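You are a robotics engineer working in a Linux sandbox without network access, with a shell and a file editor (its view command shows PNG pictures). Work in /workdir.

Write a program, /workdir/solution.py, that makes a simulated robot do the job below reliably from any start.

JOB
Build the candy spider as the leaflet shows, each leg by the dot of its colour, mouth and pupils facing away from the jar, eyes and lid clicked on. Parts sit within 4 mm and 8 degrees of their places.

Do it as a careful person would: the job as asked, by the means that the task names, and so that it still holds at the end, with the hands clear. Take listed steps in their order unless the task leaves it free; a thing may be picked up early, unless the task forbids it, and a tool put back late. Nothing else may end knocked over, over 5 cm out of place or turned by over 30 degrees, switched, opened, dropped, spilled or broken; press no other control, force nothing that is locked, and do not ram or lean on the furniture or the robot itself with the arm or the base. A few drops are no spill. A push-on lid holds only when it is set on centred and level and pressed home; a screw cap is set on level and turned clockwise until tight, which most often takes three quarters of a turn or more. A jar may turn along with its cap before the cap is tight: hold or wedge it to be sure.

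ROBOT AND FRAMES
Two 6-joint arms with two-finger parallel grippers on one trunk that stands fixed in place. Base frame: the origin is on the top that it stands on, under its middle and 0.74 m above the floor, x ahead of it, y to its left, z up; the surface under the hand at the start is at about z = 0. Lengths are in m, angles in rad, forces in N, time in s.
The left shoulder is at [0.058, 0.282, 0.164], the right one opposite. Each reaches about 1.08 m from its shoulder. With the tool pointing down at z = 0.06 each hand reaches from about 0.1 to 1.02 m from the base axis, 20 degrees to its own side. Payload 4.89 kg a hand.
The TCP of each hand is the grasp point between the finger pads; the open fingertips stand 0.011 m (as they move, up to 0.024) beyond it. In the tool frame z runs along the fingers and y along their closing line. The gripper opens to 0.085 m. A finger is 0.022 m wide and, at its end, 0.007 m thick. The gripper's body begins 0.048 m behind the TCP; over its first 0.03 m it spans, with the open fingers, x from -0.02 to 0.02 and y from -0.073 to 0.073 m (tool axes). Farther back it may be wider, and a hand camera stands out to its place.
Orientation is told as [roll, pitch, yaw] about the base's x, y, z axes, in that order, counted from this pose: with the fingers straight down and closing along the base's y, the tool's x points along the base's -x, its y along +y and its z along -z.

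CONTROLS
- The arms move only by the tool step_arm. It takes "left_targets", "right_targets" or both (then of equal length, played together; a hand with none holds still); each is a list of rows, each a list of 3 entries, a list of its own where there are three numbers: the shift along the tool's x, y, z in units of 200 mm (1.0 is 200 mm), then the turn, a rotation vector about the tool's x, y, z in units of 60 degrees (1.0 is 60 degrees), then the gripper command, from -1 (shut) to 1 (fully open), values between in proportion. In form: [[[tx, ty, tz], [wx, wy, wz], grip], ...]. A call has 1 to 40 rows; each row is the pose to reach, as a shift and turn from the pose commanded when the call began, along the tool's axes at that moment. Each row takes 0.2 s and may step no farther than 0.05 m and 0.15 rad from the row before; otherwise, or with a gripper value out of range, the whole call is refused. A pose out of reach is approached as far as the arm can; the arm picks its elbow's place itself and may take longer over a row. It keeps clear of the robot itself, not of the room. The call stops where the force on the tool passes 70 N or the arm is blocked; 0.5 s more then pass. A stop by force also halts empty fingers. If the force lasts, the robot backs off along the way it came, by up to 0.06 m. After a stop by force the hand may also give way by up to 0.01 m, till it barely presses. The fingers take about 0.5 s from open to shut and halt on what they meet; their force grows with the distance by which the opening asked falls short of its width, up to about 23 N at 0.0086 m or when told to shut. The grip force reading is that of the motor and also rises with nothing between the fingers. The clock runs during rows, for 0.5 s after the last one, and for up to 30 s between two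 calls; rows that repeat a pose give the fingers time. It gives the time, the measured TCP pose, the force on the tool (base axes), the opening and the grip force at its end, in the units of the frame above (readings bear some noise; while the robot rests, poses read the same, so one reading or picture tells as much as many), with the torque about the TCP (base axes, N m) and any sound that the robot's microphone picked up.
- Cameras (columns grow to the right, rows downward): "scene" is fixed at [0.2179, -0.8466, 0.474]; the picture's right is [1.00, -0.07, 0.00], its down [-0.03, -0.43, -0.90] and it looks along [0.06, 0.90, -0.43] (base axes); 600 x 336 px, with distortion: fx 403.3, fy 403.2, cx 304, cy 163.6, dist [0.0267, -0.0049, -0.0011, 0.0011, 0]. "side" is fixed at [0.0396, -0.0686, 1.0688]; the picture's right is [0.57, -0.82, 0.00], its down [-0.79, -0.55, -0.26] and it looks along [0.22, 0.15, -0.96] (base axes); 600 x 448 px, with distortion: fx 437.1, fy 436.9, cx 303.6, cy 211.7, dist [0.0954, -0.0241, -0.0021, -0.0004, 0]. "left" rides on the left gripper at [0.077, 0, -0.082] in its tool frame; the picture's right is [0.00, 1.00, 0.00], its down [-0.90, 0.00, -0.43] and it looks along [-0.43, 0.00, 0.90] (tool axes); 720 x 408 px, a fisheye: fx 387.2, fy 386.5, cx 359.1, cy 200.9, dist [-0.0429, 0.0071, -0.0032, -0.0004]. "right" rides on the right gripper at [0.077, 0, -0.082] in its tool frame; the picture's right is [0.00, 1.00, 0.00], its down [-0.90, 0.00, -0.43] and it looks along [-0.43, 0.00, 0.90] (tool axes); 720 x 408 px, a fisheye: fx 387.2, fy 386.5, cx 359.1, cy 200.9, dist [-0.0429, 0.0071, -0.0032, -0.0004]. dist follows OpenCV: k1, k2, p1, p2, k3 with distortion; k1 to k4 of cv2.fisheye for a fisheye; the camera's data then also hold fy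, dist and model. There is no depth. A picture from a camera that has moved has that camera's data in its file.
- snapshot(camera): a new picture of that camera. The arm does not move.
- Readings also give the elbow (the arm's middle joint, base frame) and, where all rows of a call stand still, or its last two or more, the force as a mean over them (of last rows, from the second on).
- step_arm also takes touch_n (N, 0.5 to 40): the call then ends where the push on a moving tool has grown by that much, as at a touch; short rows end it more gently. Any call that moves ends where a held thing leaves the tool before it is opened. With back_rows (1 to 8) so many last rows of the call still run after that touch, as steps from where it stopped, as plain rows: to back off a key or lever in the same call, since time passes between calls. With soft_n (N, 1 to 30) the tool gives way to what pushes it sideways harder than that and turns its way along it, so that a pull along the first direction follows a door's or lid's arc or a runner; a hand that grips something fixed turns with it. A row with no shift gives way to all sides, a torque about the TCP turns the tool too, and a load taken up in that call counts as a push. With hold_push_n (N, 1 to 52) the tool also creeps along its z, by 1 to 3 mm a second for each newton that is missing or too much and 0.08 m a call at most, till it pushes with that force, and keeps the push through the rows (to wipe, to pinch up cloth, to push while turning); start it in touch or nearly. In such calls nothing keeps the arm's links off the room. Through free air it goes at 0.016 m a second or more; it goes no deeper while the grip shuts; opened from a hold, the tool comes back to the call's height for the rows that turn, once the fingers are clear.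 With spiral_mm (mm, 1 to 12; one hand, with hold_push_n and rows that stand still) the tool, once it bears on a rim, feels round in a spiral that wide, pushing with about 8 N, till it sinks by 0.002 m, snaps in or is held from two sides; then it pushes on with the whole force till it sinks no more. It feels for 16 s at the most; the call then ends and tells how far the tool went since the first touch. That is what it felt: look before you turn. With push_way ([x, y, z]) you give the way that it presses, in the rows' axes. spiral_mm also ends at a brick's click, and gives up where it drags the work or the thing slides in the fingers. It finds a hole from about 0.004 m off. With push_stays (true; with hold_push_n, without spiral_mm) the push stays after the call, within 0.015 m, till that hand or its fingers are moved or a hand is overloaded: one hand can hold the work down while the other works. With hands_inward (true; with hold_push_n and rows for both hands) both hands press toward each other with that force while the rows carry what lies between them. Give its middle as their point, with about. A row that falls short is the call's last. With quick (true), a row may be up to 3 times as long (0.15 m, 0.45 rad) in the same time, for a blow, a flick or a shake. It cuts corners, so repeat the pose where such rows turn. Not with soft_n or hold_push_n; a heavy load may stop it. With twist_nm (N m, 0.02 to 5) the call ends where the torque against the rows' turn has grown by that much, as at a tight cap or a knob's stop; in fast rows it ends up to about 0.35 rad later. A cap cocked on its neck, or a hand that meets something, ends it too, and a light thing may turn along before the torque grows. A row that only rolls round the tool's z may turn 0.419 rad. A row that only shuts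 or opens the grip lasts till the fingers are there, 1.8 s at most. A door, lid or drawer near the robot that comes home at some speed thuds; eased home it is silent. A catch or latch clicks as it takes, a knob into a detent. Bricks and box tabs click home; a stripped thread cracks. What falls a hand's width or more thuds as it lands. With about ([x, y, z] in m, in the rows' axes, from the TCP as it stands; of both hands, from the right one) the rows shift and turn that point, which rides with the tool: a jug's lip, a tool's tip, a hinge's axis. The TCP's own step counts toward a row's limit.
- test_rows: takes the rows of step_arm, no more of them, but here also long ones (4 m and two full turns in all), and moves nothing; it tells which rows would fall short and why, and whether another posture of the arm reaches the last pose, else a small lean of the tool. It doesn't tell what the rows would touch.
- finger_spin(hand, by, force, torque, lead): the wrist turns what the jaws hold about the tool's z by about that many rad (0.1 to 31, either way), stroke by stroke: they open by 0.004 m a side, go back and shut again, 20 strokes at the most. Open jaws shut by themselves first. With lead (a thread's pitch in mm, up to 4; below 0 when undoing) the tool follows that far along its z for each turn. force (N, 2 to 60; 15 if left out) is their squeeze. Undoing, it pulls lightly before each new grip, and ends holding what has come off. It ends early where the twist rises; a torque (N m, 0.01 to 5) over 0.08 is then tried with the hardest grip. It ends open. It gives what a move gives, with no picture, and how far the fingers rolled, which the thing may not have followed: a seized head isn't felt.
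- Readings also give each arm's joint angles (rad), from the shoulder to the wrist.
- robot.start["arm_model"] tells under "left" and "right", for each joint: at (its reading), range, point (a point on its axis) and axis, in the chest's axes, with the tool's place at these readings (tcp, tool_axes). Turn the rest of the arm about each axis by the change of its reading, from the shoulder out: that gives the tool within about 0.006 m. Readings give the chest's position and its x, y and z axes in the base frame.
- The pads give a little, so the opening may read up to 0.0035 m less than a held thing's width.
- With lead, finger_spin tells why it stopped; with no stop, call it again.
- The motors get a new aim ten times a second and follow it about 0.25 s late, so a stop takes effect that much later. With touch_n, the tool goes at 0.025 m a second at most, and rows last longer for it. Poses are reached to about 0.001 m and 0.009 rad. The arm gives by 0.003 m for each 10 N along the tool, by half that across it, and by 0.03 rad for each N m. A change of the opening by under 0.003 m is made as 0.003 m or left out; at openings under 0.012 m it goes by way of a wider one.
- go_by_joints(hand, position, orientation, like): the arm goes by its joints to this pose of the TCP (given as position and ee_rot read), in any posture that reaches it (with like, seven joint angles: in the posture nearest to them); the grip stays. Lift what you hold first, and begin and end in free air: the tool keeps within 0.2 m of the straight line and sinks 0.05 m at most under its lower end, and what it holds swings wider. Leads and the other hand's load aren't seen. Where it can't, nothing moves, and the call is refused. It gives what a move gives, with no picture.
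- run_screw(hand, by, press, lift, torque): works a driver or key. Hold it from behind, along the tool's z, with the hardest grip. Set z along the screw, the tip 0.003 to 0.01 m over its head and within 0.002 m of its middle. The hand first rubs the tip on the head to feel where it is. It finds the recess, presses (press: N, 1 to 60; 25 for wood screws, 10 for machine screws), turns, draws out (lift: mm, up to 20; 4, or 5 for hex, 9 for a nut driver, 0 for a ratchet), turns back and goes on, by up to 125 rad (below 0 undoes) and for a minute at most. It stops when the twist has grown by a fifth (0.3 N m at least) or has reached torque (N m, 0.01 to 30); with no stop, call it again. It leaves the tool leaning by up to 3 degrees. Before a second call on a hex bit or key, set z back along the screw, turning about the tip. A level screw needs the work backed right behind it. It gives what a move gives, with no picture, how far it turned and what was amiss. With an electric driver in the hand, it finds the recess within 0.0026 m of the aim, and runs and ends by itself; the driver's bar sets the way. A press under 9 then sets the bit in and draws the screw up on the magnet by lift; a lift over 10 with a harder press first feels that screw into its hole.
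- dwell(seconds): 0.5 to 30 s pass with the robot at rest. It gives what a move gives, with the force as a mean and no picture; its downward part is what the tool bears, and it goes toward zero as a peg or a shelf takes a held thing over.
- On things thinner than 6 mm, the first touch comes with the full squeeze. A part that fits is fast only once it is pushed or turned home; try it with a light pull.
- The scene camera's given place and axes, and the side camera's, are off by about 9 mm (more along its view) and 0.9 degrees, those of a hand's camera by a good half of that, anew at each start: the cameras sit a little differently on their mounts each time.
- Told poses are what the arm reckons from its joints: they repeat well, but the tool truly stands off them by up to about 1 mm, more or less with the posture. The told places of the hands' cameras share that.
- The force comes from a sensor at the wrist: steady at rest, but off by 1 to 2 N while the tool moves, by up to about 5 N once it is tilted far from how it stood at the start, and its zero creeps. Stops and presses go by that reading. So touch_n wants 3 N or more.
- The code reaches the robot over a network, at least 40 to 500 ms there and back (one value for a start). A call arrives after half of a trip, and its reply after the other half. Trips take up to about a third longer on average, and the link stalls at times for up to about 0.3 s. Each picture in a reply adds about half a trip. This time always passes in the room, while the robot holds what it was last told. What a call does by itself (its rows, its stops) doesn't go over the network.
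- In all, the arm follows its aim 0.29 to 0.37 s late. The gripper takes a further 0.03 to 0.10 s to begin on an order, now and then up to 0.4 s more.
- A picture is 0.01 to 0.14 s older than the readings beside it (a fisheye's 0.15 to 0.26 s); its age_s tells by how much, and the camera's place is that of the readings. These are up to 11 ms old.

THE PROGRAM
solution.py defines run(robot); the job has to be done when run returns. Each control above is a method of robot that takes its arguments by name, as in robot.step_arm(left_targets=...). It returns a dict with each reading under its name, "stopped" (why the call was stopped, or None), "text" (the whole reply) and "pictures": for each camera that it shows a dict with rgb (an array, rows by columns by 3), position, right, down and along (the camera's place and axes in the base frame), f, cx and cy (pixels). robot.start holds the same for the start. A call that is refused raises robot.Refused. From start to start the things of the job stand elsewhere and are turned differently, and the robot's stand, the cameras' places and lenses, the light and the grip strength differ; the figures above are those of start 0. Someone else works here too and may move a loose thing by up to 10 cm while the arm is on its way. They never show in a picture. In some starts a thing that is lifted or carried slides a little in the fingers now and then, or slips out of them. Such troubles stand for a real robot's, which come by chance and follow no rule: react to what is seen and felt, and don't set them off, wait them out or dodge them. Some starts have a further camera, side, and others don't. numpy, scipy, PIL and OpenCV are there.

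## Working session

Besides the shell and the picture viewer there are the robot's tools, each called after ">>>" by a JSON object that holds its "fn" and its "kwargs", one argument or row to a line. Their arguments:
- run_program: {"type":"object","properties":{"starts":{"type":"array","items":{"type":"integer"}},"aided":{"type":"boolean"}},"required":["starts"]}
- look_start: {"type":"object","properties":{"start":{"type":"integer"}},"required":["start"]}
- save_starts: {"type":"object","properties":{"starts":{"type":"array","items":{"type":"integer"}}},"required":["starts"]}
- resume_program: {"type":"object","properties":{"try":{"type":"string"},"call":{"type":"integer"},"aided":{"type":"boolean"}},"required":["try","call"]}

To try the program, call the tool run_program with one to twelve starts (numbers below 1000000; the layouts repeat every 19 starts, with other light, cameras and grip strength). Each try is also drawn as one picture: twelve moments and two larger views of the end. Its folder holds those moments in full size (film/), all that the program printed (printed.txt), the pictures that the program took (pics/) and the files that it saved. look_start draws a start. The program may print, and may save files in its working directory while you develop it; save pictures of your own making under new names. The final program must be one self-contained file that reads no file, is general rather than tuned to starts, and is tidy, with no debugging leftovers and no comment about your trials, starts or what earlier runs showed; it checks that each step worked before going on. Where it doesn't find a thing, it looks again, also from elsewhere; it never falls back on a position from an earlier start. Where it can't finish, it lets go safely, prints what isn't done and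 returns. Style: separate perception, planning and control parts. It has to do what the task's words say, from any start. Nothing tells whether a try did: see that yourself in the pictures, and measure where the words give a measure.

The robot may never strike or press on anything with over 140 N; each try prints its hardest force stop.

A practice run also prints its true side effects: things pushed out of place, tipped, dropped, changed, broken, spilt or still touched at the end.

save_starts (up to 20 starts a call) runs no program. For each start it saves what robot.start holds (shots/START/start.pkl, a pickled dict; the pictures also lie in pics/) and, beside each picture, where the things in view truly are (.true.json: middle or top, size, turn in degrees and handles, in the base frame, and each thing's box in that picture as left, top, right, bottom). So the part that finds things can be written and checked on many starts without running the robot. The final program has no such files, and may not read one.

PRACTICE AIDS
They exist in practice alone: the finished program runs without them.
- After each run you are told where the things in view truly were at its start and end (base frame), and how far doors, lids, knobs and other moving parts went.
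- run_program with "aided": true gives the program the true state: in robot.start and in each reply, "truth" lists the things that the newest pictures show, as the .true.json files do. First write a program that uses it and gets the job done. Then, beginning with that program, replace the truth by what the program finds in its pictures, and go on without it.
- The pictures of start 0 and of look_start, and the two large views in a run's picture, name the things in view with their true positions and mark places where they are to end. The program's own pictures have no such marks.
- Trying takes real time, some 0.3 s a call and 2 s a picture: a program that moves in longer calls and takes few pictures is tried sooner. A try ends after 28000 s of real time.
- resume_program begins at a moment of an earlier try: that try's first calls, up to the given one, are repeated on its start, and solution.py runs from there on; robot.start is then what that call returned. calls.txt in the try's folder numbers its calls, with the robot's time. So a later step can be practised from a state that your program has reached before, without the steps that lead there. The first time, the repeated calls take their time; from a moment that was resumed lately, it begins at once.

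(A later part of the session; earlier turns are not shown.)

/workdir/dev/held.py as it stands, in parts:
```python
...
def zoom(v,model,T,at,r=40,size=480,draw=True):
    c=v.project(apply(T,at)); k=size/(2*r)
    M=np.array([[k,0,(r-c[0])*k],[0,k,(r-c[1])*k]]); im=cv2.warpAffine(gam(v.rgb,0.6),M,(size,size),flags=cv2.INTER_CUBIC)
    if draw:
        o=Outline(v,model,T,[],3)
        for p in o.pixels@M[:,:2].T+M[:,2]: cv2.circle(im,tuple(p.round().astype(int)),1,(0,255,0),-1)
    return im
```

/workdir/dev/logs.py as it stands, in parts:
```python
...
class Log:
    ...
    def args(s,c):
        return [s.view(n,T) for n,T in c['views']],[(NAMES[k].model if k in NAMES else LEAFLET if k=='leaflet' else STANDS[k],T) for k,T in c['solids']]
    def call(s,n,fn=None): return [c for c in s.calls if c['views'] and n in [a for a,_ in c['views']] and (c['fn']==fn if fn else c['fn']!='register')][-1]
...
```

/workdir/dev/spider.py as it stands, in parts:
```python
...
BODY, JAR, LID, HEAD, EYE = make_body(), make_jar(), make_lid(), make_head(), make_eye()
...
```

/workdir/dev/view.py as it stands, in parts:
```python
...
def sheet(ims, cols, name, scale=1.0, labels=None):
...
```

View /workdir/runs/018_start2/film.png

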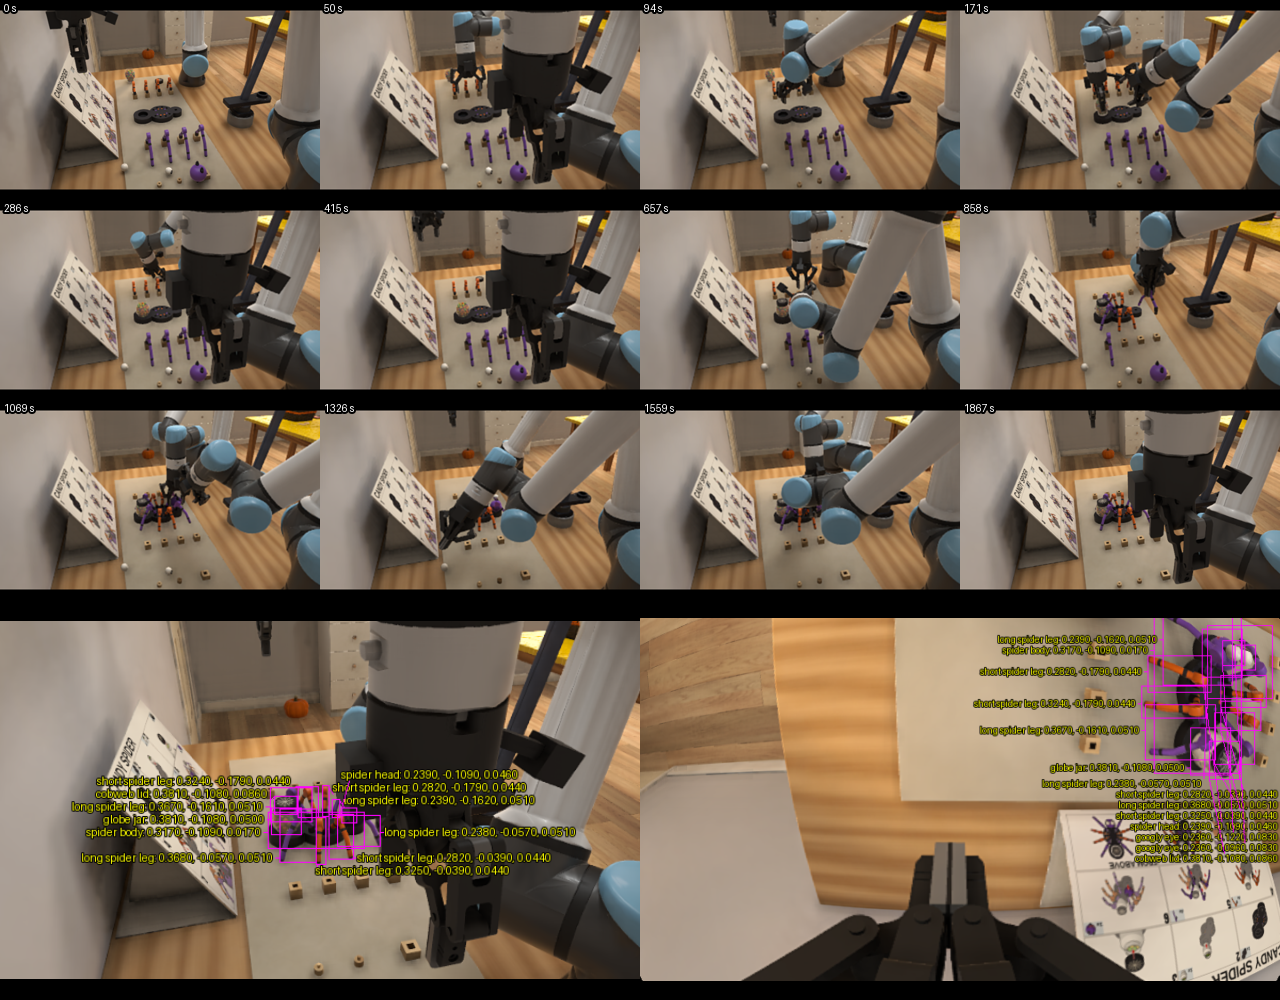

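```bash
cd /workdir && grep -v '^    #' runs/018_start1/trace.txt | cut -c1-190 | awk '/^== head/{f=1} f' | grep -v '  register' | head -130
```

```text
== head (call 337, 378s)
  locate head [341, 343, 346] at [0.2219 0.3201 0.0392] tilt 0 s0.61 m0.98 ERR [-0.1  0.1 -0.8] yaw -0.4 tilt 0.1/0 1.1s
  choose head of 1: left cl [0.97 0.26 0.  ] po [-0.07  0.25 -0.97] at [ 0.001 -0.003  0.034] open 0.072 goal [ 0.29  -0.01   0.028] tilt 0 1.7s
  confirm head [349] d [-0.2  0.1 -0.4] s0.68 ERR [-0.3  0.1 -1.2] yaw -0.5 tilt 0.2/0
  refit head [357, 358] d [0.3 0.5 2.5] r [-0.6  2.6 -0.1] s0.46 ERR [-0.  -0.9  0.1] yaw -3.2 tilt 3.0/4
  misfit head 6.3mm 2.9deg tip [-1.1 -0.3  6.3] rot [-0.7  2.8 -0.1]
  refit head [361, 362] d [0.2 0.5 2.4] r [-0.4  4.1  2.4] s0.51 ERR [-0.4  0.2  0.9] yaw -0.6 tilt 1.4/1
  misfit head 0.3mm 2.8deg tip [-0.7  0.3 -0.1] rot [0.2 1.5 2.3]
  refit head [365, 366] d [-0.  0.  0.] r [0.1 0.1 0.3] s0.54 ERR [-0.4 -0.9  0.3] yaw 0.5 tilt 0.2/1
  misfit head 0.7mm 0.5deg tip [ 0.2  0.2 -0.7] rot [ 0.2 -0.   0.5]
  lower short 0.4 2.4s
  refit head [369, 370] d [ 0.   0.1 -0. ] r [0.4 0.1 0.4] s0.56 ERR [-0.4 -0.5 -0.1] yaw 0.5 tilt 0.7/0
  misfit head 0.6mm 0.9deg tip [-0.2  1.  -0.1] rot [ 0.7 -0.   0.6]
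  refit head [373, 374] d [-0.   0.2 -0.8] r [ 0.8  1.  -0. ] s0.74 ERR [-0.3  0.   0.4] yaw -0.1 tilt 1.1/0
  misfit head 0.8mm 1.3deg tip [-0.6  0.7 -0.8] rot [ 0.8  1.  -0. ]
== left eye (call 374, 423s)
  locate eye [378, 380, 382, 384] at [0.5308 0.3269 0.0171] tilt 0 s0.62 m1.03 ERR [-0.2 -0.1  0.1] yaw -0.7 tilt 0.0/0 0.7s
  choose eye of 1: left cl [-0.97  0.26  0.  ] po [ 0.  0. -1.] at [0.    0.    0.028] open 0.046 goal [ 0.287 -0.022  0.073] tilt 0 0.1s
  confirm eye [387] d [ 0.5 -0.2  0.5] s0.59 ERR [ 0.3 -0.3  0.5] yaw -0.7 tilt 0.1/0
  refit head [395, 396] d [-0.2 -0.7 -0.8] r [-0.4  0.7  0.3] s0.53 ERR [0.1 0.9 0.3] yaw 0.1 tilt 0.8/0
  refit eye [395, 396] d [-0.2  0.6 -1.6] r [-0.  0.  0.] s0.57 ERR [ 0.1  0.4 -0.7] yaw -0.9 tilt 0.2/0
  misfit eye 2.9mm 0.8deg tip [-0.3  1.5  2.6] rot [ 0.4 -0.6 -0.1]
  lower short 1.5 1.7s
  refit head [400, 401] d [-0.3 -0.5 -1.2] r [-1.   0.7  0. ] s0.48 ERR [ 0.2  1.  -0.2] yaw -0.1 tilt 1.3/0
  refit eye [400, 401] d [-0.3  0.3 -1.7] r [-0.  0. -0.] s0.62 ERR [ 0.4  0.5 -0.3] yaw -0.9 tilt 0.9/1
  misfit eye 1.6mm 0.7deg tip [-0.6  0.1  1.6] rot [0.6 0.2 0.2]
  refit head [407, 409, 411] d [-0.  -0.  -0.6] r [0.6 0.  0.4] s0.52 ERR [-0.1  0.6  0.4] yaw 0.7 tilt 0.4/0
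  locate eye [407, 409, 411] at [ 0.2875 -0.0225  0.085 ] tilt 66 s0.48 m0.50 ERR [0.5 0.5 1. ] yaw 27.7 tilt 66.2/0 0.5s
  misfit eye 2.1mm 79.8deg tip [ 1.9 -9.2  8.6] rot [-67.2  12.2  41.2]
!!! left eye: the part doesn't sit in its place
== left eye (call 411, 475s)
  locate eye [413, 415, 418, 420] at [ 0.2879 -0.0221  0.0848] tilt 64 s0.52 m0.51 ERR [0.9 0.9 0.8] yaw 111.7 tilt 63.5/0 0.7s
  locate eye [413, 415, 418, 420] at [ 0.3314 -0.087   0.0171] tilt 0 s0.26 m0.30 ERR [ 44.4 -64.  -66.9] yaw 112.2 tilt 0.0/0 0.5s
  locate eye [413, 415, 418, 420] at [ 0.364  -0.0734  0.0169] tilt 0 s0.24 m0.28 ERR [ 77.  -50.4 -67.1] yaw 106.4 tilt 0.0/0 0.5s
  choose eye of 1: right cl [-0.5  -0.87  0.  ] po [ 0.22 -0.13 -0.97] at [-0.004  0.002  0.028] open 0.046 goal [ 0.287 -0.022  0.072] tilt 0 4.1s
  confirm eye [424] d [-0.2  0.2  0.2] s0.56 ERR [0.7 1.1 1. ] yaw 111.7 tilt 63.5/0
  refit head [433, 434] d [ 1.1 -0.5 -2.1] r [-0.2 -2.7 -0.9] s0.47 ERR [-0.4  0.8 -1. ] yaw -0.7 tilt 2.9/0
  refit eye [433, 434] d [ 1.1 -0.  -0.5] r [ 0.  0. -0.] s0.40 ERR [-0.7  0.2  0.7] yaw 113.9 tilt 0.2/63
  misfit eye 5.1mm 3.5deg tip [ 0.7 -0.2  5. ] rot [0.7 3.  1.6]
  refit head [437, 438] d [ 1.1 -0.4 -2.1] r [ 0.1 -2.5 -0.5] s0.51 ERR [-0.5  0.6 -0.9] yaw -0.4 tilt 2.7/0
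  refit eye [437, 438] d [ 2.8 -0.3 -1.4] r [-0. -0.  0.] s0.37 ERR [-1.6  0.5 -0.8] yaw 115.2 tilt 3.0/66
  misfit eye 1.9mm 0.7deg tip [ 1.8  0.3 -0.7] rot [-0.5 -0.3 -0.4]
  lower short 10.0 1.1s
  refit head [441, 442] d [ 1.4 -0.3 -1.8] r [ 0.1 -2.8 -0.5] s0.49 ERR [-0.4  0.8 -0.6] yaw -0.4 tilt 3.0/0
  refit eye [441, 442] d [-0.   0.3 -2.9] r [ 0. -0.  0.] s0.39 ERR [ 0.4 -0.4 -2.3] yaw 115.2 tilt 3.0/66
  misfit eye 8.1mm 0.6deg tip [-2.5  0.4  7.7] rot [-0.5  0.1 -0.4]
  refit head [444, 445] d [ 1.3 -0.3 -2.2] r [-0.1 -3.3  0.1] s0.52 ERR [-0.4  0.7 -0.9] yaw 0.2 tilt 3.5/0
  refit eye [444, 445] d [ 2.9  2.  -1.3] r [ 0. -0.  0.] s0.39 ERR [-2.5 -2.4 -0.2] yaw 115.2 tilt 3.0/66
  misfit eye 3.1mm 1.2deg tip [0.5 2.2 2. ] rot [-0.3  0.6 -1. ]
  refit head [448, 449] d [ 1.3 -0.4 -2.5] r [-0.2 -3.1 -0.2] s0.51 ERR [-0.6  0.8 -1.2] yaw -0.1 tilt 3.3/0
  refit eye [448, 449] d [ 0.3  0.2 -2.3] r [ 0. -0. -0.] s0.40 ERR [ 0.3 -0.3 -1.4] yaw 116.2 tilt 3.5/67
  misfit eye 3.4mm 0.4deg tip [-2.8 -1.7 -0.7] rot [-0.1 -0.2  0.3]
  refit head [451, 452] d [ 1.2 -0.3 -2.6] r [ 0.1 -2.8 -0.5] s0.53 ERR [-0.6  0.6 -1.3] yaw -0.3 tilt 3.0/0
  refit eye [451, 452] d [ 1.1 -0.  -0.8] r [ 0. -0. -0.] s0.37 ERR [-0.   0.1  0.3] yaw 116.2 tilt 3.5/67
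  misfit eye 1.8mm 0.8deg tip [ 0.5 -0.2  1.8] rot [-0.4 -0.5  0.5]
  lower short 10.9 1.2s
  refit head [456, 457] d [ 1.1 -0.4 -2.3] r [-0.7 -2.5 -0.5] s0.51 ERR [-0.5  0.8 -0.9] yaw -1.4 tilt 2.9/0
  refit eye [456, 457] d [ 2.6 -0.3 -1.1] r [-0. -0.  0.] s0.39 ERR [-1.4  0.4 -0.2] yaw 115.7 tilt 2.9/66
  misfit eye 10.2mm 0.6deg tip [ 2.2 -0.7  9.9] rot [ 0.6 -0.1  0.1]
  refit head [459, 460] d [ 1.2 -0.3 -2.8] r [-0.3 -2.9 -0.3] s0.49 ERR [-0.5  0.8 -1.4] yaw -1.2 tilt 3.2/0
  refit eye [459, 460] d [ 1.1 -0.7 -0.2] r [-0.  0.  0.] s0.36 ERR [0.1 0.9 0.6] yaw 115.7 tilt 2.9/66
  misfit eye 1.7mm 0.4deg tip [-0.8 -0.9  1.2] rot [ 0.2  0.3 -0.1]
  lower short 11.4 0.9s
  refit head [463, 464] d [ 1.1 -0.3 -2.3] r [-0.5 -2.6 -0.3] s0.51 ERR [-0.3  0.9 -0.8] yaw -1.1 tilt 3.0/0
  refit eye [463, 464] d [ 1.  -0.9 -0.3] r [-0.  0.  0.] s0.37 ERR [-0.2  0.9  0.2] yaw 115.7 tilt 2.9/66
  misfit eye 10.3mm 0.4deg tip [ 1.3 -0.  10.2] rot [ 0.4  0.  -0.2]
  refit head [466, 467] d [ 1.  -0.3 -2.3] r [-0.3 -2.4 -0.1] s0.50 ERR [-0.4  0.7 -0.8] yaw -0.9 tilt 2.8/0
  refit eye [466, 467] d [ 1. -1.  0.] r [-0.  0.  0.] s0.39 ERR [-0.4  0.8  0.5] yaw 115.7 tilt 2.9/66
  misfit eye 2.2mm 0.4deg tip [2.2 0.1 0.5] rot [ 0.2 -0.2 -0.3]
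  refit head [469, 470] d [ 1.1 -0.2 -2.6] r [-0.2 -2.5  0.1] s0.51 ERR [-0.3  0.7 -0.9] yaw -0.8 tilt 2.9/0
  refit eye [469, 470] d [-0.3  0.1 -3.3] r [0. 0. 0.] s0.37 ERR [ 1.1  0.2 -1.9] yaw 115.7 tilt 2.9/66
  misfit eye 4.2mm 0.5deg tip [-1.3  1.8 -3.6] rot [ 0.1  0.  -0.5]
  refit head [472, 473] d [ 1.2 -0.3 -2.7] r [-0.5 -2.9 -0.6] s0.53 ERR [-0.5  0.7 -1. ] yaw -1.4 tilt 3.3/0
  refit eye [472, 473] d [ 1.3 -1.1  0.1] r [-0.  0.  0.] s0.35 ERR [-0.   0.9  1.1] yaw 115.7 tilt 2.9/66
  misfit eye 4.1mm 0.5deg tip [ 2.  -1.1  3.4] rot [0.3 0.4 0.1]
  refit head [475, 476] d [ 1.2 -0.4 -2.5] r [-0.4 -2.7 -0.3] s0.50 ERR [-0.3  0.9 -0.8] yaw -1.1 tilt 3.1/0
  refit eye [475, 476] d [ 1.  -0.9 -0.4] r [-0.  0.  0.] s0.35 ERR [-0.3  1.1  0.4] yaw 115.7 tilt 2.9/66
  misfit eye 0.6mm 0.3deg tip [ 0.2  0.1 -0.5] rot [ 0.1  0.2 -0.2]
  lower short 10.6 1.1s
  refit head [479, 480] d [ 1.1 -0.4 -2.4] r [-0.7 -2.1 -0.2] s0.48 ERR [-1.5  1.  -0.7] yaw -1.0 tilt 2.6/0
  refit eye [479, 480] d [-0.2  0.1 -3.1] r [0. 0. 0.] s0.38 ERR [ 0.5  0.1 -2.8] yaw 115.7 tilt 2.9/66
  misfit eye 7.8mm 0.6deg tip [-2.   0.9  7.4] rot [ 0.4 -0.4 -0.3]
  refit head [482, 483] d [ 1.2 -0.2 -2.7] r [-0.4 -2.9 -0.3] s0.50 ERR [-1.3  0.9 -0.9] yaw -1.2 tilt 3.3/0
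  refit eye [482, 483] d [ 3.9  0.1 -1.1] r [ 0. -0. -0.] s0.33 ERR [-3.2  0.1  0.6] yaw 115.7 tilt 2.9/66
  misfit eye 3.5mm 0.4deg tip [ 2.1 -0.2  2.7] rot [ 0.1  0.4 -0.1]
  lower short 9.9 1.1s
  refit head [486, 487] d [ 1.1 -0.3 -1.4] r [-0.7 -1.8  0.4] s0.49 ERR [-1.2  0.8  0.3] yaw -0.4 tilt 2.3/0
  refit eye [486, 487] d [-1.6 -0.9 -0. ] r [-0. -0.  0.] s0.38 ERR [-1.4  1.2 -0.9] yaw 115.7 tilt 2.9/66
  misfit eye 8.5mm 1.2deg tip [-1.8  0.7  8.3] rot [ 0.4 -0.7 -0.8]
  refit head [489, 490] d [ 1.2 -0.2 -2.1] r [-0.3 -2.3  0.8] s0.51 ERR [-1.4  0.6 -0.4] yaw -0.1 tilt 2.7/0
  refit eye [489, 490] d [-1.4 -0.7 -0.2] r [-0. -0. -0.] s0.38 ERR [-1.6  0.9 -0. ] yaw 115.7 tilt 2.9/66
  misfit eye 3.0mm 1.2deg tip [-1.7  2.3  0.8] rot [-0.  -0.2 -1.2]
  refit head [493, 494] d [ 1.2 -0.2 -2.8] r [-0.5 -2.7 -0.7] s0.52 ERR [-1.4  0.6 -1.2] yaw -1.5 tilt 3.1/0
  refit eye [493, 494] d [-1.9 -1.1  0.1] r [-0.  0. -0.] s0.39 ERR [-1.7  0.7  0.2] yaw 116.0 tilt 2.8/66
  misfit eye 1.9mm 1.6deg tip [-0.7 -0.6  1.7] rot [0.3 0.3 1.6]
  lower short 10.5 1.0s
  refit head [498, 499] d [ 1.1 -0.2 -2.5] r [-0.5 -2.6 -0.1] s0.50 ERR [-1.3  0.8 -0.8] yaw -0.9 tilt 3.0/0
  refit eye [498, 499] d [-1.9 -1.2  0.3] r [-0.  0. -0.] s0.38 ERR [-1.3  0.8 -0.3] yaw 115.5 tilt 2.9/66
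  misfit eye 9.8mm 0.6deg tip [ 0.4 -0.8  9.7] rot [ 0.1  0.2 -0.5]
!!! left eye: the part doesn't go in
  choose eye of 48: right cl [-0.5  -0.87 -0.  ] po [ 0.22 -0.13 -0.97] at [-0.006  0.003  0.029] open 0.022 goal [ 0.284 -0.31   0.006] tilt 0 0.0s
  lower short 5.2 1.4s
== left eye (call 505, 577s)
  locate eye [509, 511, 514, 517] at [0.3898 0.412  0.0171] tilt 0 s0.58 m0.95 ERR [-0.2 -0.   0.1] yaw 0.8 tilt 0.1/0 0.9s
  locate eye [509, 511, 514, 517] at [0.4925 0.3727 0.0174] tilt 0 s0.19 m0.23 ERR [102.5 -39.3   0.4] yaw 47.5 tilt 0.0/0 0.4s
  choose eye of 1: left cl [-0.97 -0.26  0.  ] po [ 0.  0. -1.] at [0.    0.    0.028] open 0.046 goal [ 0.287 -0.022  0.071] tilt 3 0.0s
  confirm eye [520] d [-0.2 -0.4  0.3] s0.67 ERR [-0.4 -0.4  0.4] yaw 0.8 tilt 0.1/0
  refit head [529, 530] d [-0.4 -0.5 -1. ] r [-0.8  1.   0.4] s0.57 ERR [-0.2  0.5  0.6] yaw -0.6 tilt 0.9/0
  refit eye [529, 530] d [-0.2 -0.2  0. ] r [-0.  0.  0.] s0.44 ERR [-0.4  0.4  0.2] yaw 0.1 tilt 2.8/2
  misfit eye 3.4mm 3.5deg tip [-0.4 -0.9  3.1] rot [ 0.5 -3.4 -0.3]
  refit head [533, 534] d [-0.4 -0.5 -0.8] r [-0.7  0.9  0.3] s0.53 ERR [-0.4  0.8  0.8] yaw -0.7 tilt 0.8/0
  refit eye [533, 534] d [ 0.1 -0.3 -0.4] r [-0.  0. -0.] s0.50 ERR [ 0.1  1.4 -0.1] yaw 0.2 tilt 0.8/2
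  misfit eye 0.5mm 0.2deg tip [ 0.3  0.3 -0.3] rot [ 0.1  0.1 -0.1]
  lower short 1.8 1.5s
  refit head [537, 538] d [-0.2 -0.4 -0.9] r [-1.   0.7  0.9] s0.53 ERR [0.4 0.3 0.5] yaw -0.3 tilt 1.0/0
  refit eye [537, 538] d [-0.1 -0.2 -0.4] r [-0. -0. -0.] s0.55 ERR [-0.1  0.7  0.6] yaw 0.1 tilt 0.7/2
  misfit eye 1.8mm 0.9deg tip [ 0.4 -0.7  1.6] rot [ 0.6  0.3 -0.6]
  refit head [543, 545, 547] d [-0.5 -0.  -0.7] r [0.4 0.7 0.3] s0.52 ERR [-0.4 -0.1  0.7] yaw -0.3 tilt 0.6/0
  locate eye [543, 545, 547] at [ 0.2862 -0.0227  0.0849] tilt 0 s0.58 m0.62 ERR [0.2 0.3 0.9] yaw 0.3 tilt 0.0/0 0.5s
  misfit eye 1.6mm 0.7deg tip [0.3 0.1 1.5] rot [-0.4 -0.5 -0.4]
== right eye (call 554, 634s)
  locate eye [557, 559, 561, 563] at [ 0.2883 -0.3121  0.0169] tilt 87 s0.46 m0.59 ERR [-0.7  0.9 -0.1] yaw -177.4 tilt 86.9/90 1.1s
  choose eye of 1: None 0.0s
  choose eye of 48: None 0.5s
!!! right eye: there is no way to take the eye
== right eye (call 563, 646s)
  locate eye [565, 568, 570, 573] at [ 0.2897 -0.3127  0.0175] tilt 81 s0.53 m0.79 ERR [0.7 0.3 0.5] yaw 88.4 tilt 80.7/90 0.6s
  locate eye [565, 568, 570, 573] at [ 0.368  -0.4151  0.0171] tilt 0 s0.17 m0.21 ERR [  79.  -102.1    0.1] yaw -23.5 tilt 0.0/90 0.3s
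  choose eye of 1: right cl [0.97 0.26 0.  ] po [ 0.07 -0.25 -0.97] at [-0.001  0.004  0.028] open 0.046 goal [0.286 0.003 0.072] tilt 1 0.1s
  confirm eye [576] d [ 0.2 -0.   0.4] s0.62 ERR [0.9 0.3 0.9] yaw 88.4 tilt 80.7/90
```

```bash
cd /workdir && cat dev/logs.py dev/held.py; for s in 1 2 3; do echo "-- $s"; grep -E '^  locate eye|^!!!|^== .*eye' runs/018_start$s/trace.txt | cut -c1-150 | grep -v 's0.[012]' ; done
```

```text
from data import *
NAMES={k.name:k for k in KINDS.values()}
class Log:
    def __init__(s,run):
        s.path=glob.glob(f'/workdir/runs/{run}')[0]; s.L=pickle.load(open(s.path+'/log.pkl','rb')); s.pics={e['n']:e for e in s.L if 'pic' in e}; s.calls=[e for e in s.L if 'fn' in e]
        s.cams={}
        for side in SIDES:
            c=Camera(); c.__dict__.update([e for e in s.pics.values() if e['side']==side][-1]['camera']); s.cams[side]=c
    def view(s,n,tool=None):
        e=s.pics[n]; pic=dict(e['pic']); pic['rgb']=cv2.imdecode(pic['rgb'],1)
        v=View(pic,s.cams[e['side']],e['tool'] if tool is None else tool,[(gripper_model(round(e['width']/MM),True),e['tool']),(gripper_model(round(e['other'][1]/MM)),e['other'][0])])
        v.n,v.truth,v.side=n,e['truth'],e['side']; return v
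    def args(s,c):
        return [s.view(n,T) for n,T in c['views']],[(NAMES[k].model if k in NAMES else LEAFLET if k=='leaflet' else STANDS[k],T) for k,T in c['solids']]
    def call(s,n,fn=None): return [c for c in s.calls if c['views'] and n in [a for a,_ in c['views']] and (c['fn']==fn if fn else c['fn']!='register')][-1]
    def show(s,ns,name='o',size=400,cols=4,r=None):
        ims=[];lab=[]
        for n in ns:
            c=s.call(n); V,S=s.args(c)
            for v in V: ims.append(overlay(v,NAMES[c['kind']].model,c['out'],size=size,solids=S,r=r)); lab.append(v.n)
        sheet(ims,cols,name,1,lab)
    def raw(s,ns,name='o',cols=2,scale=1): sheet([gam(s.view(n).rgb,0.8) for n in ns],cols,name,scale,ns)
from data import *
L=pickle.load(open('/workdir/runs/007_start1/log.pkl','rb'))
cams={'left':Camera(),'right':Camera()}
def mk(e):
    pic=dict(e['pic'])
    if pic['rgb'].ndim<3: pic['rgb']=cv2.imdecode(pic['rgb'],1)
    c=cams[e['side']]; c.balance=np.ones(3,np.float32)
    v=View(pic,c,e['tool'],[(gripper_model(round(e['width']/MM),True),e['tool'])]); v.e=e; return v
cams['left'].mount=NOMINAL_MOUNT@twist(np.r_[np.array([0.62,5.74,3.71])*MM,np.radians([-0.489,-0.415,0.259])])
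cams['right'].mount=NOMINAL_MOUNT@twist(np.r_[np.array([-0.51,-1.93,-2.31])*MM,np.radians([-0.521,0.129,-0.556])])
def held_views(idx):
    out=[]
    for i in idx:
        v=mk(L[i]); O=L[i]['other']; v.tool=inv(O)@v.tool; v.grippers=[(gripper_model(85,True),v.tool),(gripper_model(12),np.eye(4))]
        c=np.median(v.rgb[250:300,250:470].reshape(-1,3),0); out.append(v)
    for c in cams.values(): c.balance=np.array([1.05,1.02,0.93],np.float32)
    return out
def zoom(v,model,T,at,r=40,size=480,draw=True):
    c=v.project(apply(T,at)); k=size/(2*r)
    M=np.array([[k,0,(r-c[0])*k],[0,k,(r-c[1])*k]]); im=cv2.warpAffine(gam(v.rgb,0.6),M,(size,size),flags=cv2.INTER_CUBIC)
    if draw:
        o=Outline(v,model,T,[],3)
        for p in o.pixels@M[:,:2].T+M[:,2]: cv2.circle(im,tuple(p.round().astype(int)),1,(0,255,0),-1)
    return im
-- 1
  locate eye [3, 9, 5] at [0.3896 0.4112 0.0166] tilt 108 s0.65 m0.83 ERR [-0.4 -0.8 -0.4] yaw 80.2 tilt 107.5/0 0.4s
  locate eye [3, 5, 14] at [0.5299 0.3269 0.0201] tilt 110 s0.59 m0.94 ERR [-1.1 -0.1  3.1] yaw -78.4 tilt 109.9/0 0.3s
== left eye (call 374, 423s)
  locate eye [378, 380, 382, 384] at [0.5308 0.3269 0.0171] tilt 0 s0.62 m1.03 ERR [-0.2 -0.1  0.1] yaw -0.7 tilt 0.0/0 0.7s
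  locate eye [407, 409, 411] at [ 0.2875 -0.0225  0.085 ] tilt 66 s0.48 m0.50 ERR [0.5 0.5 1. ] yaw 27.7 tilt 66.2/0 0.5s
!!! left eye: the part doesn't sit in its place
== left eye (call 411, 475s)
  locate eye [413, 415, 418, 420] at [ 0.2879 -0.0221  0.0848] tilt 64 s0.52 m0.51 ERR [0.9 0.9 0.8] yaw 111.7 tilt 63.5/0 0.7s
!!! left eye: the part doesn't go in
== left eye (call 505, 577s)
  locate eye [509, 511, 514, 517] at [0.3898 0.412  0.0171] tilt 0 s0.58 m0.95 ERR [-0.2 -0.   0.1] yaw 0.8 tilt 0.1/0 0.9s
  locate eye [543, 545, 547] at [ 0.2862 -0.0227  0.0849] tilt 0 s0.58 m0.62 ERR [0.2 0.3 0.9] yaw 0.3 tilt 0.0/0 0.5s
== right eye (call 554, 634s)
  locate eye [557, 559, 561, 563] at [ 0.2883 -0.3121  0.0169] tilt 87 s0.46 m0.59 ERR [-0.7  0.9 -0.1] yaw -177.4 tilt 86.9/90 1.1s
!!! right eye: there is no way to take the eye
== right eye (call 563, 646s)
  locate eye [565, 568, 570, 573] at [ 0.2897 -0.3127  0.0175] tilt 81 s0.53 m0.79 ERR [0.7 0.3 0.5] yaw 88.4 tilt 80.7/90 0.6s
!!! right eye: the fingers met something on their way to the eye
== right eye (call 578, 663s)
  locate eye [581, 584, 586, 588] at [ 0.2897 -0.3127  0.0172] tilt 87 s0.58 m0.77 ERR [0.7 0.3 0.2] yaw 87.4 tilt 86.9/90 0.7s
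!!! right eye: the fingers met something on their way to the eye
== right eye (call 593, 681s)
  locate eye [596, 598, 600, 603] at [ 0.2894 -0.3127  0.0175] tilt 82 s0.57 m0.83 ERR [0.4 0.3 0.5] yaw 88.0 tilt 82.5/90 0.7s
  locate eye [596, 598, 600, 603] at [ 0.2405 -0.1964  0.0192] tilt 46 s0.30 m0.31 ERR [-48.5 116.6   2.2] yaw 101.6 tilt 46.0/90 0.4s
!!! right eye: the fingers met something on their way to the eye
== right eye (call 608, 701s)
  locate eye [611, 614, 616, 618] at [ 0.2896 -0.3127  0.0171] tilt 89 s0.59 m0.74 ERR [0.6 0.3 0.1] yaw 88.3 tilt 88.7/90 0.7s
!!! right eye: the fingers met something on their way to the eye
== right eye (call 624, 721s)
  locate eye [627, 629, 631, 633] at [ 0.2896 -0.3127  0.017 ] tilt 92 s0.54 m0.67 ERR [0.6 0.3 0. ] yaw 88.6 tilt 92.3/90 0.7s
!!! right eye: the fingers met something on their way to the eye
== right eye (call 638, 741s)
  locate eye [641, 643, 645, 647] at [ 0.2896 -0.3127  0.017 ] tilt 90 s0.56 m0.68 ERR [ 0.6  0.3 -0. ] yaw 89.0 tilt 90.4/90 0.8s
== right eye (call 657, 769s)
  locate eye [660, 662, 665, 668] at [ 0.2832 -0.3904  0.0174] tilt 0 s0.52 m0.86 ERR [0.2 0.6 0.4] yaw 0.5 tilt 0.1/0 0.6s
  locate eye [691, 693, 695] at [0.2867 0.0023 0.0845] tilt 79 s0.56 m0.56 ERR [-0.3  0.3  0.5] yaw 117.7 tilt 78.8/0 0.6s
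!!! right eye: the part doesn't sit in its place
== right eye (call 695, 818s)
  locate eye [697, 699, 702, 704] at [0.2874 0.0023 0.0844] tilt 87 s0.48 m0.48 ERR [0.4 0.3 0.4] yaw 83.7 tilt 86.6/0 0.7s
!!! right eye: there is no way to take the eye
== right eye (call 704, 843s)
  locate eye [706, 708, 710, 713] at [0.2867 0.0019 0.0844] tilt 114 s0.44 m0.53 ERR [-0.3 -0.1  0.4] yaw -6.3 tilt 114.2/0 0.8s
  locate eye [706, 708, 710, 713] at [ 0.3178 -0.0694  0.0242] tilt 100 s0.30 m0.30 ERR [ 30.8 -46.4 -58.8] yaw 90.2 tilt 100.1/0 0.4s
!!! Not done: right eye.
-- 2
  locate eye [5, 3, 7] at [0.3521 0.2077 0.0163] tilt 100 s0.62 m0.88 ERR [ 0.1 -0.3 -0.7] yaw -63.0 tilt 99.5/0 0.9s
  locate eye [5, 3, 14] at [0.4822 0.1588 0.0176] tilt 101 s0.57 m0.57 ERR [ 0.2 -0.2  0.6] yaw 29.2 tilt 101.3/0 0.3s
!!! lid: the lid is no longer where it was
!!! head: the left hand fell short of its aim
!!! head: the left hand fell short of its aim
!!! head: the part doesn't go in
== left eye (call 556, 632s)
  locate eye [559, 561, 563, 566] at [0.3516 0.208  0.0167] tilt 0 s0.59 m1.01 ERR [-0.4 -0.  -0.3] yaw -1.5 tilt 0.0/0 1.1s
  locate eye [589, 591, 593] at [ 0.2374 -0.1219  0.0839] tilt 0 s0.55 m0.59 ERR [ 0.4  0.1 -0.1] yaw 0.1 tilt 0.1/0 0.5s
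== right eye (call 600, 682s)
  locate eye [604, 606, 609, 612] at [0.4816 0.1587 0.0167] tilt 0 s0.60 m1.01 ERR [-0.4 -0.3 -0.3] yaw 1.1 tilt 0.0/0 0.8s
  locate eye [604, 606, 609, 612] at [0.5074 0.0842 0.0188] tilt 79 s0.36 m0.36 ERR [ 25.4 -74.8   1.8] yaw -124.7 tilt 78.8/0 0.3s
!!! right eye: the left hand fell short of its aim
== right eye (call 637, 734s)
  locate eye [640, 642, 645, 647] at [ 0.2371 -0.0966  0.0843] tilt 1 s0.63 m0.67 ERR [0.1 0.4 0.3] yaw 0.9 tilt 1.0/0 0.7s
  locate eye [676, 678, 680] at [ 0.2381 -0.0971  0.0838] tilt 0 s0.50 m0.54 ERR [ 0.1 -0.1 -0.2] yaw 26.7 tilt 0.0/0 0.5s
!!! right eye: the part doesn't sit in its place
== right eye (call 680, 787s)
  locate eye [682, 684, 686, 689] at [ 0.238  -0.0968  0.0842] tilt 65 s0.50 m0.80 ERR [-0.   0.2  0.2] yaw 2.5 tilt 65.0/0 0.8s
  locate eye [682, 684, 686, 689] at [ 0.3171 -0.0104  0.0195] tilt 99 s0.38 m0.38 ERR [ 79.1  86.6 -64.5] yaw 156.7 tilt 98.6/0 0.4s
  locate eye [682, 684, 686, 689] at [ 0.2882 -0.1764  0.0073] tilt 68 s0.37 m0.37 ERR [ 51.2 -54.4 -75.7] yaw -159.3 tilt 67.6/0 0.4s
!!! right eye: the part doesn't go in
== right eye (call 770, 869s)
  locate eye [774, 776, 779, 781] at [ 0.3176 -0.4171  0.0166] tilt 115 s0.56 m0.80 ERR [ 0.6 -0.1 -0.4] yaw 148.5 tilt 115.4/109 0.7s
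== right eye (call 791, 895s)
  locate eye [794, 796, 798, 800] at [ 0.3546 -0.4722  0.0165] tilt 79 s0.59 m0.86 ERR [-0.4 -0.2 -0.5] yaw 53.9 tilt 78.6/77 0.7s
!!! right eye: there is no way to take the eye
== right eye (call 800, 906s)
  locate eye [802, 804, 806, 809] at [ 0.3548 -0.4719  0.0164] tilt 75 s0.58 m0.84 ERR [-0.2  0.1 -0.6] yaw 48.1 tilt 74.9/77 0.7s
== right eye (call 819, 929s)
  locate eye [822, 825, 828, 831] at [ 0.2937 -0.4308  0.0163] tilt 0 s0.60 m0.89 ERR [-0.3  0.2 -0.7] yaw -0.4 tilt 0.0/0 0.7s
  locate eye [853, 855, 857] at [ 0.236  -0.0965  0.0838] tilt 0 s0.56 m0.60 ERR [ 0.  -0.5 -0.2] yaw -0.8 tilt 0.0/0 0.5s
-- 3
  locate eye [3, 9, 5] at [0.3435 0.3427 0.0168] tilt 104 s0.61 m0.86 ERR [-0.5  0.7 -0.2] yaw 75.8 tilt 103.8/0 0.7s
  locate eye [3, 5, 14] at [0.4561 0.3239 0.0159] tilt 106 s0.49 m0.72 ERR [-0.9  0.9 -1.1] yaw 49.7 tilt 106.2/0 0.7s
== left eye (call 390, 420s)
  locate eye [395, 398, 400, 403] at [0.3439 0.3419 0.0172] tilt 0 s0.63 m0.98 ERR [-0.1 -0.1  0.2] yaw 1.0 tilt 0.1/0 0.7s
  locate eye [425, 427, 429] at [ 0.2379 -0.0717  0.0844] tilt 91 s0.53 m0.53 ERR [-0.1  0.3  0.4] yaw -128.0 tilt 91.2/0 0.5s
!!! left eye: the part doesn't sit in its place
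== left eye (call 429, 472s)
  locate eye [431, 433, 436, 439] at [ 0.2376 -0.0719  0.0849] tilt 35 s0.49 m0.83 ERR [-0.4  0.1  0.9] yaw 1.7 tilt 34.8/0 0.5s
  locate eye [431, 433, 436, 439] at [ 0.3329 -0.1409  0.0198] tilt 61 s0.40 m0.37 ERR [ 94.9 -68.9 -64.2] yaw 70.4 tilt 61.3/0 0.5s
!!! left eye: the part doesn't go in
== left eye (call 505, 553s)
  locate eye [508, 510, 512, 514] at [0.457  0.3227 0.0171] tilt 0 s0.57 m0.99 ERR [-0.  -0.3  0.1] yaw 0.6 tilt 0.0/0 0.7s
  locate eye [537, 539, 541] at [ 0.2374 -0.0726  0.0848] tilt 0 s0.57 m0.61 ERR [0.4 0.4 0.8] yaw -0.3 tilt 0.1/0 0.5s
== right eye (call 548, 603s)
  locate eye [573, 579, 575] at [ 0.3288 -0.3767  0.0166] tilt 144 s0.60 m0.63 ERR [-1.2 -0.7 -0.4] yaw 124.1 tilt 144.1/144 0.5s
  locate eye [581, 583, 585, 587] at [ 0.3299 -0.3764  0.0172] tilt 142 s0.56 m0.73 ERR [-0.1 -0.4  0.2] yaw 178.1 tilt 141.6/144 0.7s
== right eye (call 597, 654s)
  locate eye [600, 602, 605, 607] at [ 0.4136 -0.379   0.0166] tilt 99 s0.58 m0.77 ERR [-0.4  0.  -0.4] yaw -87.1 tilt 99.0/90 0.7s
== right eye (call 618, 679s)
  locate eye [621, 623, 625, 627] at [ 0.354  -0.4228  0.0171] tilt 0 s0.56 m0.92 ERR [ 0.  -0.8  0.1] yaw -2.0 tilt 0.0/0 0.7s
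  locate eye [649, 651, 653] at [ 0.2378 -0.0466  0.0851] tilt 63 s0.52 m0.52 ERR [-0.2  0.4  1.1] yaw -6.4 tilt 62.7/0 0.5s
!!! right eye: the part doesn't sit in its place
== right eye (call 653, 720s)
  locate eye [655, 658, 660, 663] at [ 0.2379 -0.0462  0.0843] tilt 90 s0.43 m0.54 ERR [-0.1  0.8  0.3] yaw 4.9 tilt 90.1/0 0.8s
== right eye (call 675, 748s)
  locate eye [678, 681, 683, 686] at [ 0.2322 -0.36    0.017 ] tilt 92 s0.57 m0.85 ERR [ 0.2 -0.   0. ] yaw 94.2 tilt 91.8/90 0.8s
== right eye (call 697, 775s)
  locate eye [700, 702, 704, 707] at [ 0.2346 -0.3604  0.0172] tilt 0 s0.57 m0.92 ERR [ 0.6 -0.4  0.2] yaw -0.8 tilt 0.0/0 0.7s
  locate eye [733, 735, 738] at [ 0.2377 -0.0464  0.0847] tilt 111 s0.49 m0.49 ERR [0.7 0.6 0.7] yaw -6.5 tilt 110.9/0 0.5s
!!! right eye: the part doesn't sit in its place
== right eye (call 738, 821s)
  locate eye [740, 742, 744, 746] at [ 0.2367 -0.0461  0.0845] tilt 87 s0.53 m0.78 ERR [-0.3  0.9  0.5] yaw 2.0 tilt 87.1/0 0.7s
== right eye (call 757, 846s)
  locate eye [760, 763, 765, 768] at [ 0.2317 -0.3595  0.0171] tilt 95 s0.56 m0.81 ERR [-0.3 -0.5  0.1] yaw 94.3 tilt 94.8/90 0.8s
== right eye (call 779, 873s)
  locate eye [782, 784, 786, 789] at [ 0.2345 -0.3609  0.017 ] tilt 0 s0.61 m1.01 ERR [ 0.5 -0.9 -0. ] yaw -0.9 tilt 0.0/0 0.7s
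  locate eye [811, 813, 816] at [ 0.2369 -0.0464  0.085 ] tilt 75 s0.50 m0.50 ERR [-0.1  0.6  1. ] yaw -25.7 tilt 75.4/0 0.6s
!!! right eye: the part doesn't sit in its place
== right eye (call 816, 918s)
  locate eye [818, 820, 822, 824] at [ 0.2366 -0.0462  0.0848] tilt 86 s0.52 m0.76 ERR [-0.4  0.8  0.8] yaw 2.8 tilt 86.2/0 0.6s
!!! Not done: right eye.
```

```bash
cd /workdir && ./py - <<'EOF'
from logs import *
from held import zoom
L=Log('018_start1'); ims=[];lab=[]
for n in (407,413,691):
    c=L.call(n,'locate') if n!=413 else [c for c in L.calls if c['fn']=='locate' and c['views'][0][0]==413][0]
    V,S=L.args(c)
    for v in V[:4]: ims.append(zoom(v,EYE.model,c['out'],EYE.model.middle,60,300,False)); lab.append(v.n)
    while len(ims)%4: ims.append(ims[-1]*0); lab.append('')
sheet(ims,4,'o',1,lab)
EOF
```

```text
(no output)
```

View /workdir/v/o.png

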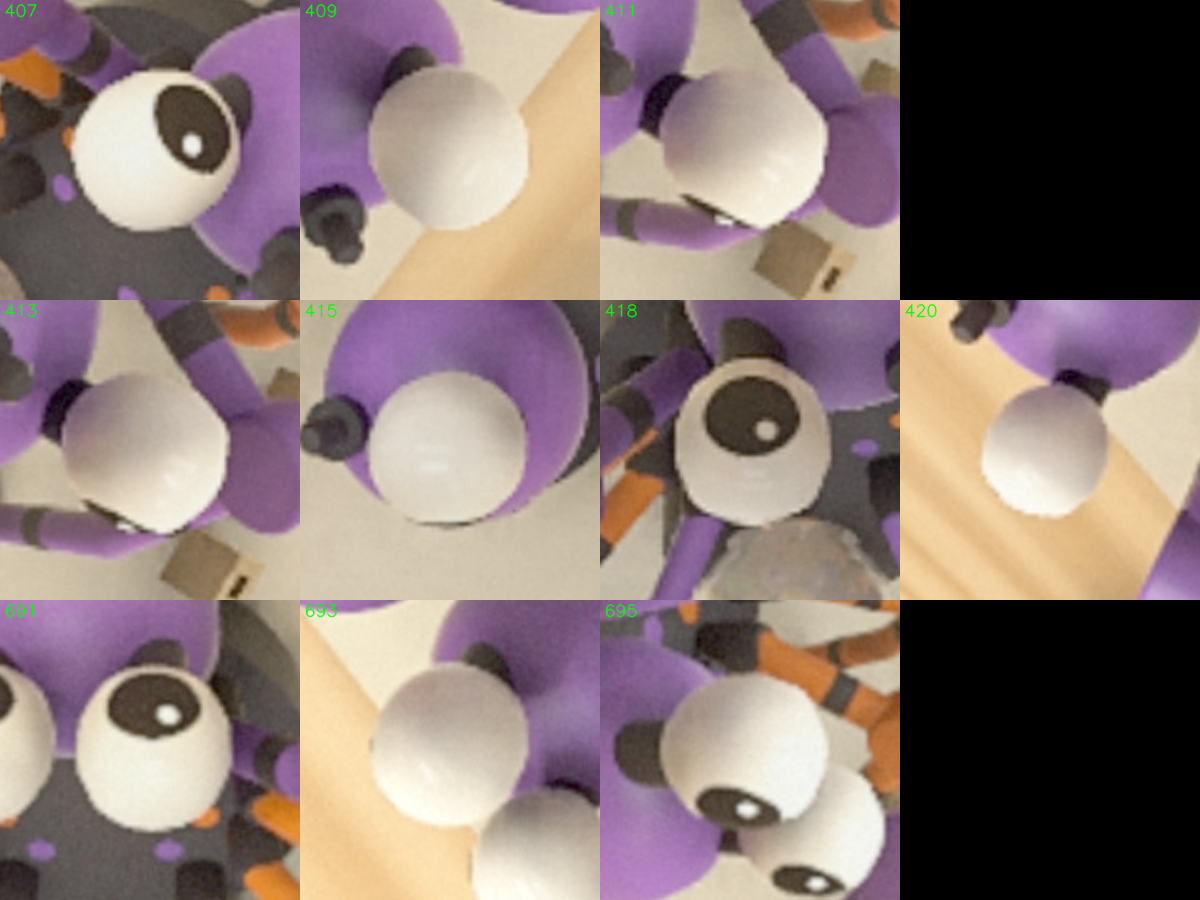

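```bash
cd /workdir && grep -B7 -A1 'fingers met' runs/018_start1/trace.txt | cut -c1-220 | head -40; echo; grep -B4 -A1 'fell short' runs/018_start2/trace.txt | cut -c1-330; grep -B8 'lid is no longer' runs/018_start2/trace.txt | cut -c1-250
```

```text
  locate eye [565, 568, 570, 573] at [ 0.368  -0.4151  0.0171] tilt 0 s0.17 m0.21 ERR [  79.  -102.1    0.1] yaw -23.5 tilt 0.0/90 0.3s
  choose eye of 1: right cl [0.97 0.26 0.  ] po [ 0.07 -0.25 -0.97] at [-0.001  0.004  0.028] open 0.046 goal [0.286 0.003 0.072] tilt 1 0.1s
    #574 r n32 t1276 [ 0.3395 -0.3405  0.0432] F [-1.9  1.2  2. ] w 0.0852   
    #575 r n2 t1277 [ 0.3395 -0.3405  0.0431] F [-2.   1.2  2. ] w 0.0464   
  confirm eye [576] d [ 0.2 -0.   0.4] s0.62 ERR [0.9 0.3 0.9] yaw 88.4 tilt 80.7/90
    #577 r n11 t1280 [ 0.3084 -0.323   0.0275] F [-2.3  1.7  2.7] w 0.046 {'touch_n': 5} stopped in row 11 (right hand): the force on the tool changed by as much as was  
    #578 r n5 t1282 [ 0.3443 -0.3433  0.0457] F [-2.   1.5  1. ] w 0.0464   
!!! right eye: the fingers met something on their way to the eye
== right eye (call 578, 663s)
--
  choose eye of 1: None 0.0s
  choose eye of 48: right cl [-0.97 -0.26  0.  ] po [ 0.18 -0.68 -0.71] at [-0.003  0.012  0.023] open 0.046 goal [ 0.284 -0.31   0.006] tilt 0 0.1s
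    #589 r n15 t1323 [ 0.3257 -0.3344  0.0639] F [-1.7  0.8  0.8] w 0.0852   
    #590 r n2 t1325 [ 0.3257 -0.3344  0.0639] F [-1.8  0.8  0.8] w 0.0464   
  confirm eye [591] d [ 1.1 -0.7  0.5] s0.62 ERR [ 1.9 -0.4  0.7] yaw 87.4 tilt 86.9/90
    #592 r n11 t1328 [ 0.3014 -0.3197  0.0312] F [-1.7  0.3  2.1] w 0.046 {'touch_n': 5} stopped in row 11 (right hand): the force on the tool changed by as much as was  
    #593 r n5 t1330 [ 0.3271 -0.3351  0.0649] F [-2.   0.8  0.3] w 0.0464   
!!! right eye: the fingers met something on their way to the eye
== right eye (call 593, 681s)
--
  locate eye [596, 598, 600, 603] at [ 0.2405 -0.1964  0.0192] tilt 46 s0.30 m0.31 ERR [-48.5 116.6   2.2] yaw 101.6 tilt 46.0/90 0.4s
  choose eye of 1: right cl [0.97 0.26 0.  ] po [ 0.07 -0.25 -0.97] at [-0.001  0.005  0.031] open 0.046 goal [0.286 0.003 0.072] tilt 1 0.1s
    #604 r n32 t1371 [ 0.3424 -0.3434  0.0424] F [-2.2  1.2  2.4] w 0.0852   
    #605 r n2 t1373 [ 0.3424 -0.3434  0.0424] F [-2.2  1.2  2.3] w 0.046   
  confirm eye [606] d [ 0.5 -0.4  0.4] s0.61 ERR [ 0.9 -0.1  0.9] yaw 88.0 tilt 82.5/90
    #607 r n11 t1376 [ 0.3096 -0.3243  0.0275] F [-2.2  1.   2.7] w 0.046 {'touch_n': 5} stopped in row 11 (right hand): the force on the tool changed by as much as was  
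    #608 r n5 t1378 [ 0.3457 -0.3454  0.045 ] F [-2.2  0.8  2. ] w 0.046   
!!! right eye: the fingers met something on their way to the eye
== right eye (call 608, 701s)
--
  choose eye of 48: right cl [0.97 0.26 0.  ] po [ 0.13 -0.48 -0.87] at [-0.002  0.008  0.026] open 0.046 goal [ 0.283 -0.39   0.006] tilt 0 0.1s
    #619 r n31 t1423 [ 0.325  -0.3313  0.0999] F [-1.6  1.2  0.7] w 0.0852   
    #620 r n12 t1426 [ 0.3348 -0.3413  0.0496] F [-2.4  1.1  1.7] w 0.0852   
    #621 r n2 t1428 [ 0.3348 -0.3413  0.0496] F [-2.4  1.1  2. ] w 0.046   
  confirm eye [622] d [0.2 0.1 0.5] s0.59 ERR [0.8 0.4 0.7] yaw 88.3 tilt 88.7/90
    #623 r n11 t1431 [ 0.3043 -0.3222  0.0281] F [-2.4  1.7  2.8] w 0.046 {'touch_n': 5} stopped in row 11 (right hand): the force on the tool changed by as much as was  
    #624 r n5 t1433 [ 0.3371 -0.343   0.0516] F [-2.3  1.4  1.7] w 0.046   
!!! right eye: the fingers met something on their way to the eye
== right eye (call 624, 721s)
--

  refit head [439, 440] d [ 0.1  0.2 -0.7] r [-1.3 -0.   0.1] s0.39 ERR [-0.4 -1.3 -0.5] yaw 0.1 tilt 0.4/1
  misfit head 0.9mm 0.3deg tip [0.2 0.1 0.9] rot [ 0.1 -0.3  0. ]
    #441 l n2 t998 [ 0.2398 -0.1098  0.0766] F [ 1.   0.5 -2.3] w 0.0475   
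    #442 l n11 t1001 [ 0.2403 -0.11    0.0653] F [ 0.  -2.6 -0.1] w 0.0475 {'touch_n': 10.0}  ['left hand out of reach, approached as far as the arm can: row 8 (row 8: the arm would meet the other arm; short by 0.003 m and 0.0 rad)']
!!! head: the left hand fell short of its aim
    #443 l n5 t1003 [ 0.2403 -0.1095  0.0945] F [ 1.1  0.3 -1.5] w 0.0475 {'touch_n': 15}  
  choose head of 48: None 0.2s
  choose head of 48: None 0.2s
    #444 l n26 t1007 [ 0.2399 -0.1099  0.0644] F [-0.1  0.1 -1.5] w 0.0475 {'touch_n': 3.5}  ['left hand out of reach, approached as far as the arm can: row 17 (row 17: the arm would meet the other arm; short by 0.004 m and 0.0 rad)']
!!! head: the left hand fell short of its aim
    #445 l n5 t1009 [ 0.2399 -0.1097  0.0943] F [ 0.4  0.1 -2.2] w 0.0475 {'touch_n': 15}  
--
  refit eye [634, 635] d [ 0.3  0.3 -0.5] r [ 0. -0. -0.] s0.56 ERR [-0.6 -0.3 -0.1] yaw 0.9 tilt 0.8/1
  misfit eye 2.2mm 1.4deg tip [ 0.5 -0.4  2.1] rot [0.3 0.4 1.3]
    #636 l n2 t1416 [ 0.2364 -0.0969  0.1056] F [ 0.3 -0.3  0.1] w 0.0304   
    #637 l n5 t1417 [ 0.2366 -0.0967  0.1382] F [ 0.9  0.1 -0.9] w 0.0304   ['left hand out of reach, approached as far as the arm can: row 4 (row 4: the arm would meet the other arm; short by 0.01 m and 0.0 rad)']
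!!! right eye: the left hand fell short of its aim
== right eye (call 637, 734s)
    #191 r n40 t467 [ 0.4795 -0.3495  0.3   ] F [ 0.6 -0.7  1. ] w 0.0852   
    #192 r n22 t472 [ 0.2534 -0.4286  0.0927] F [ 0.8 -1.4  1.9] w 0.0852   
  locate lid [188, 190, 193] at [ 0.2334 -0.47    0.0135] tilt 0 s0.82 m1.46 ERR [-0.6  0.  -0.5] tilt 0.1/0 0.5s
  choose lid of 12: None 0.3s
  choose lid of 48: right cl [ 0.97 -0.26  0.  ] po [ 0.13  0.48 -0.87] at [-0.002 -0.008  0.022] open 0.070 goal [ 0.234 -0.47   0.006] tilt 0 3.7s
    #194 r n23 t482 [ 0.2602 -0.4541  0.0667] F [ 1.  -0.5  2.1] w 0.0852   
    #195 r n2 t484 [ 0.2602 -0.4541  0.0667] F [ 0.8 -0.6  2.2] w 0.0703   
  confirm lid [196] d [-0.1 -0.   0. ] s0.00 ERR [-96.8  -2.   -0.5] tilt 0.1/0
!!! lid: the lid is no longer where it was
```

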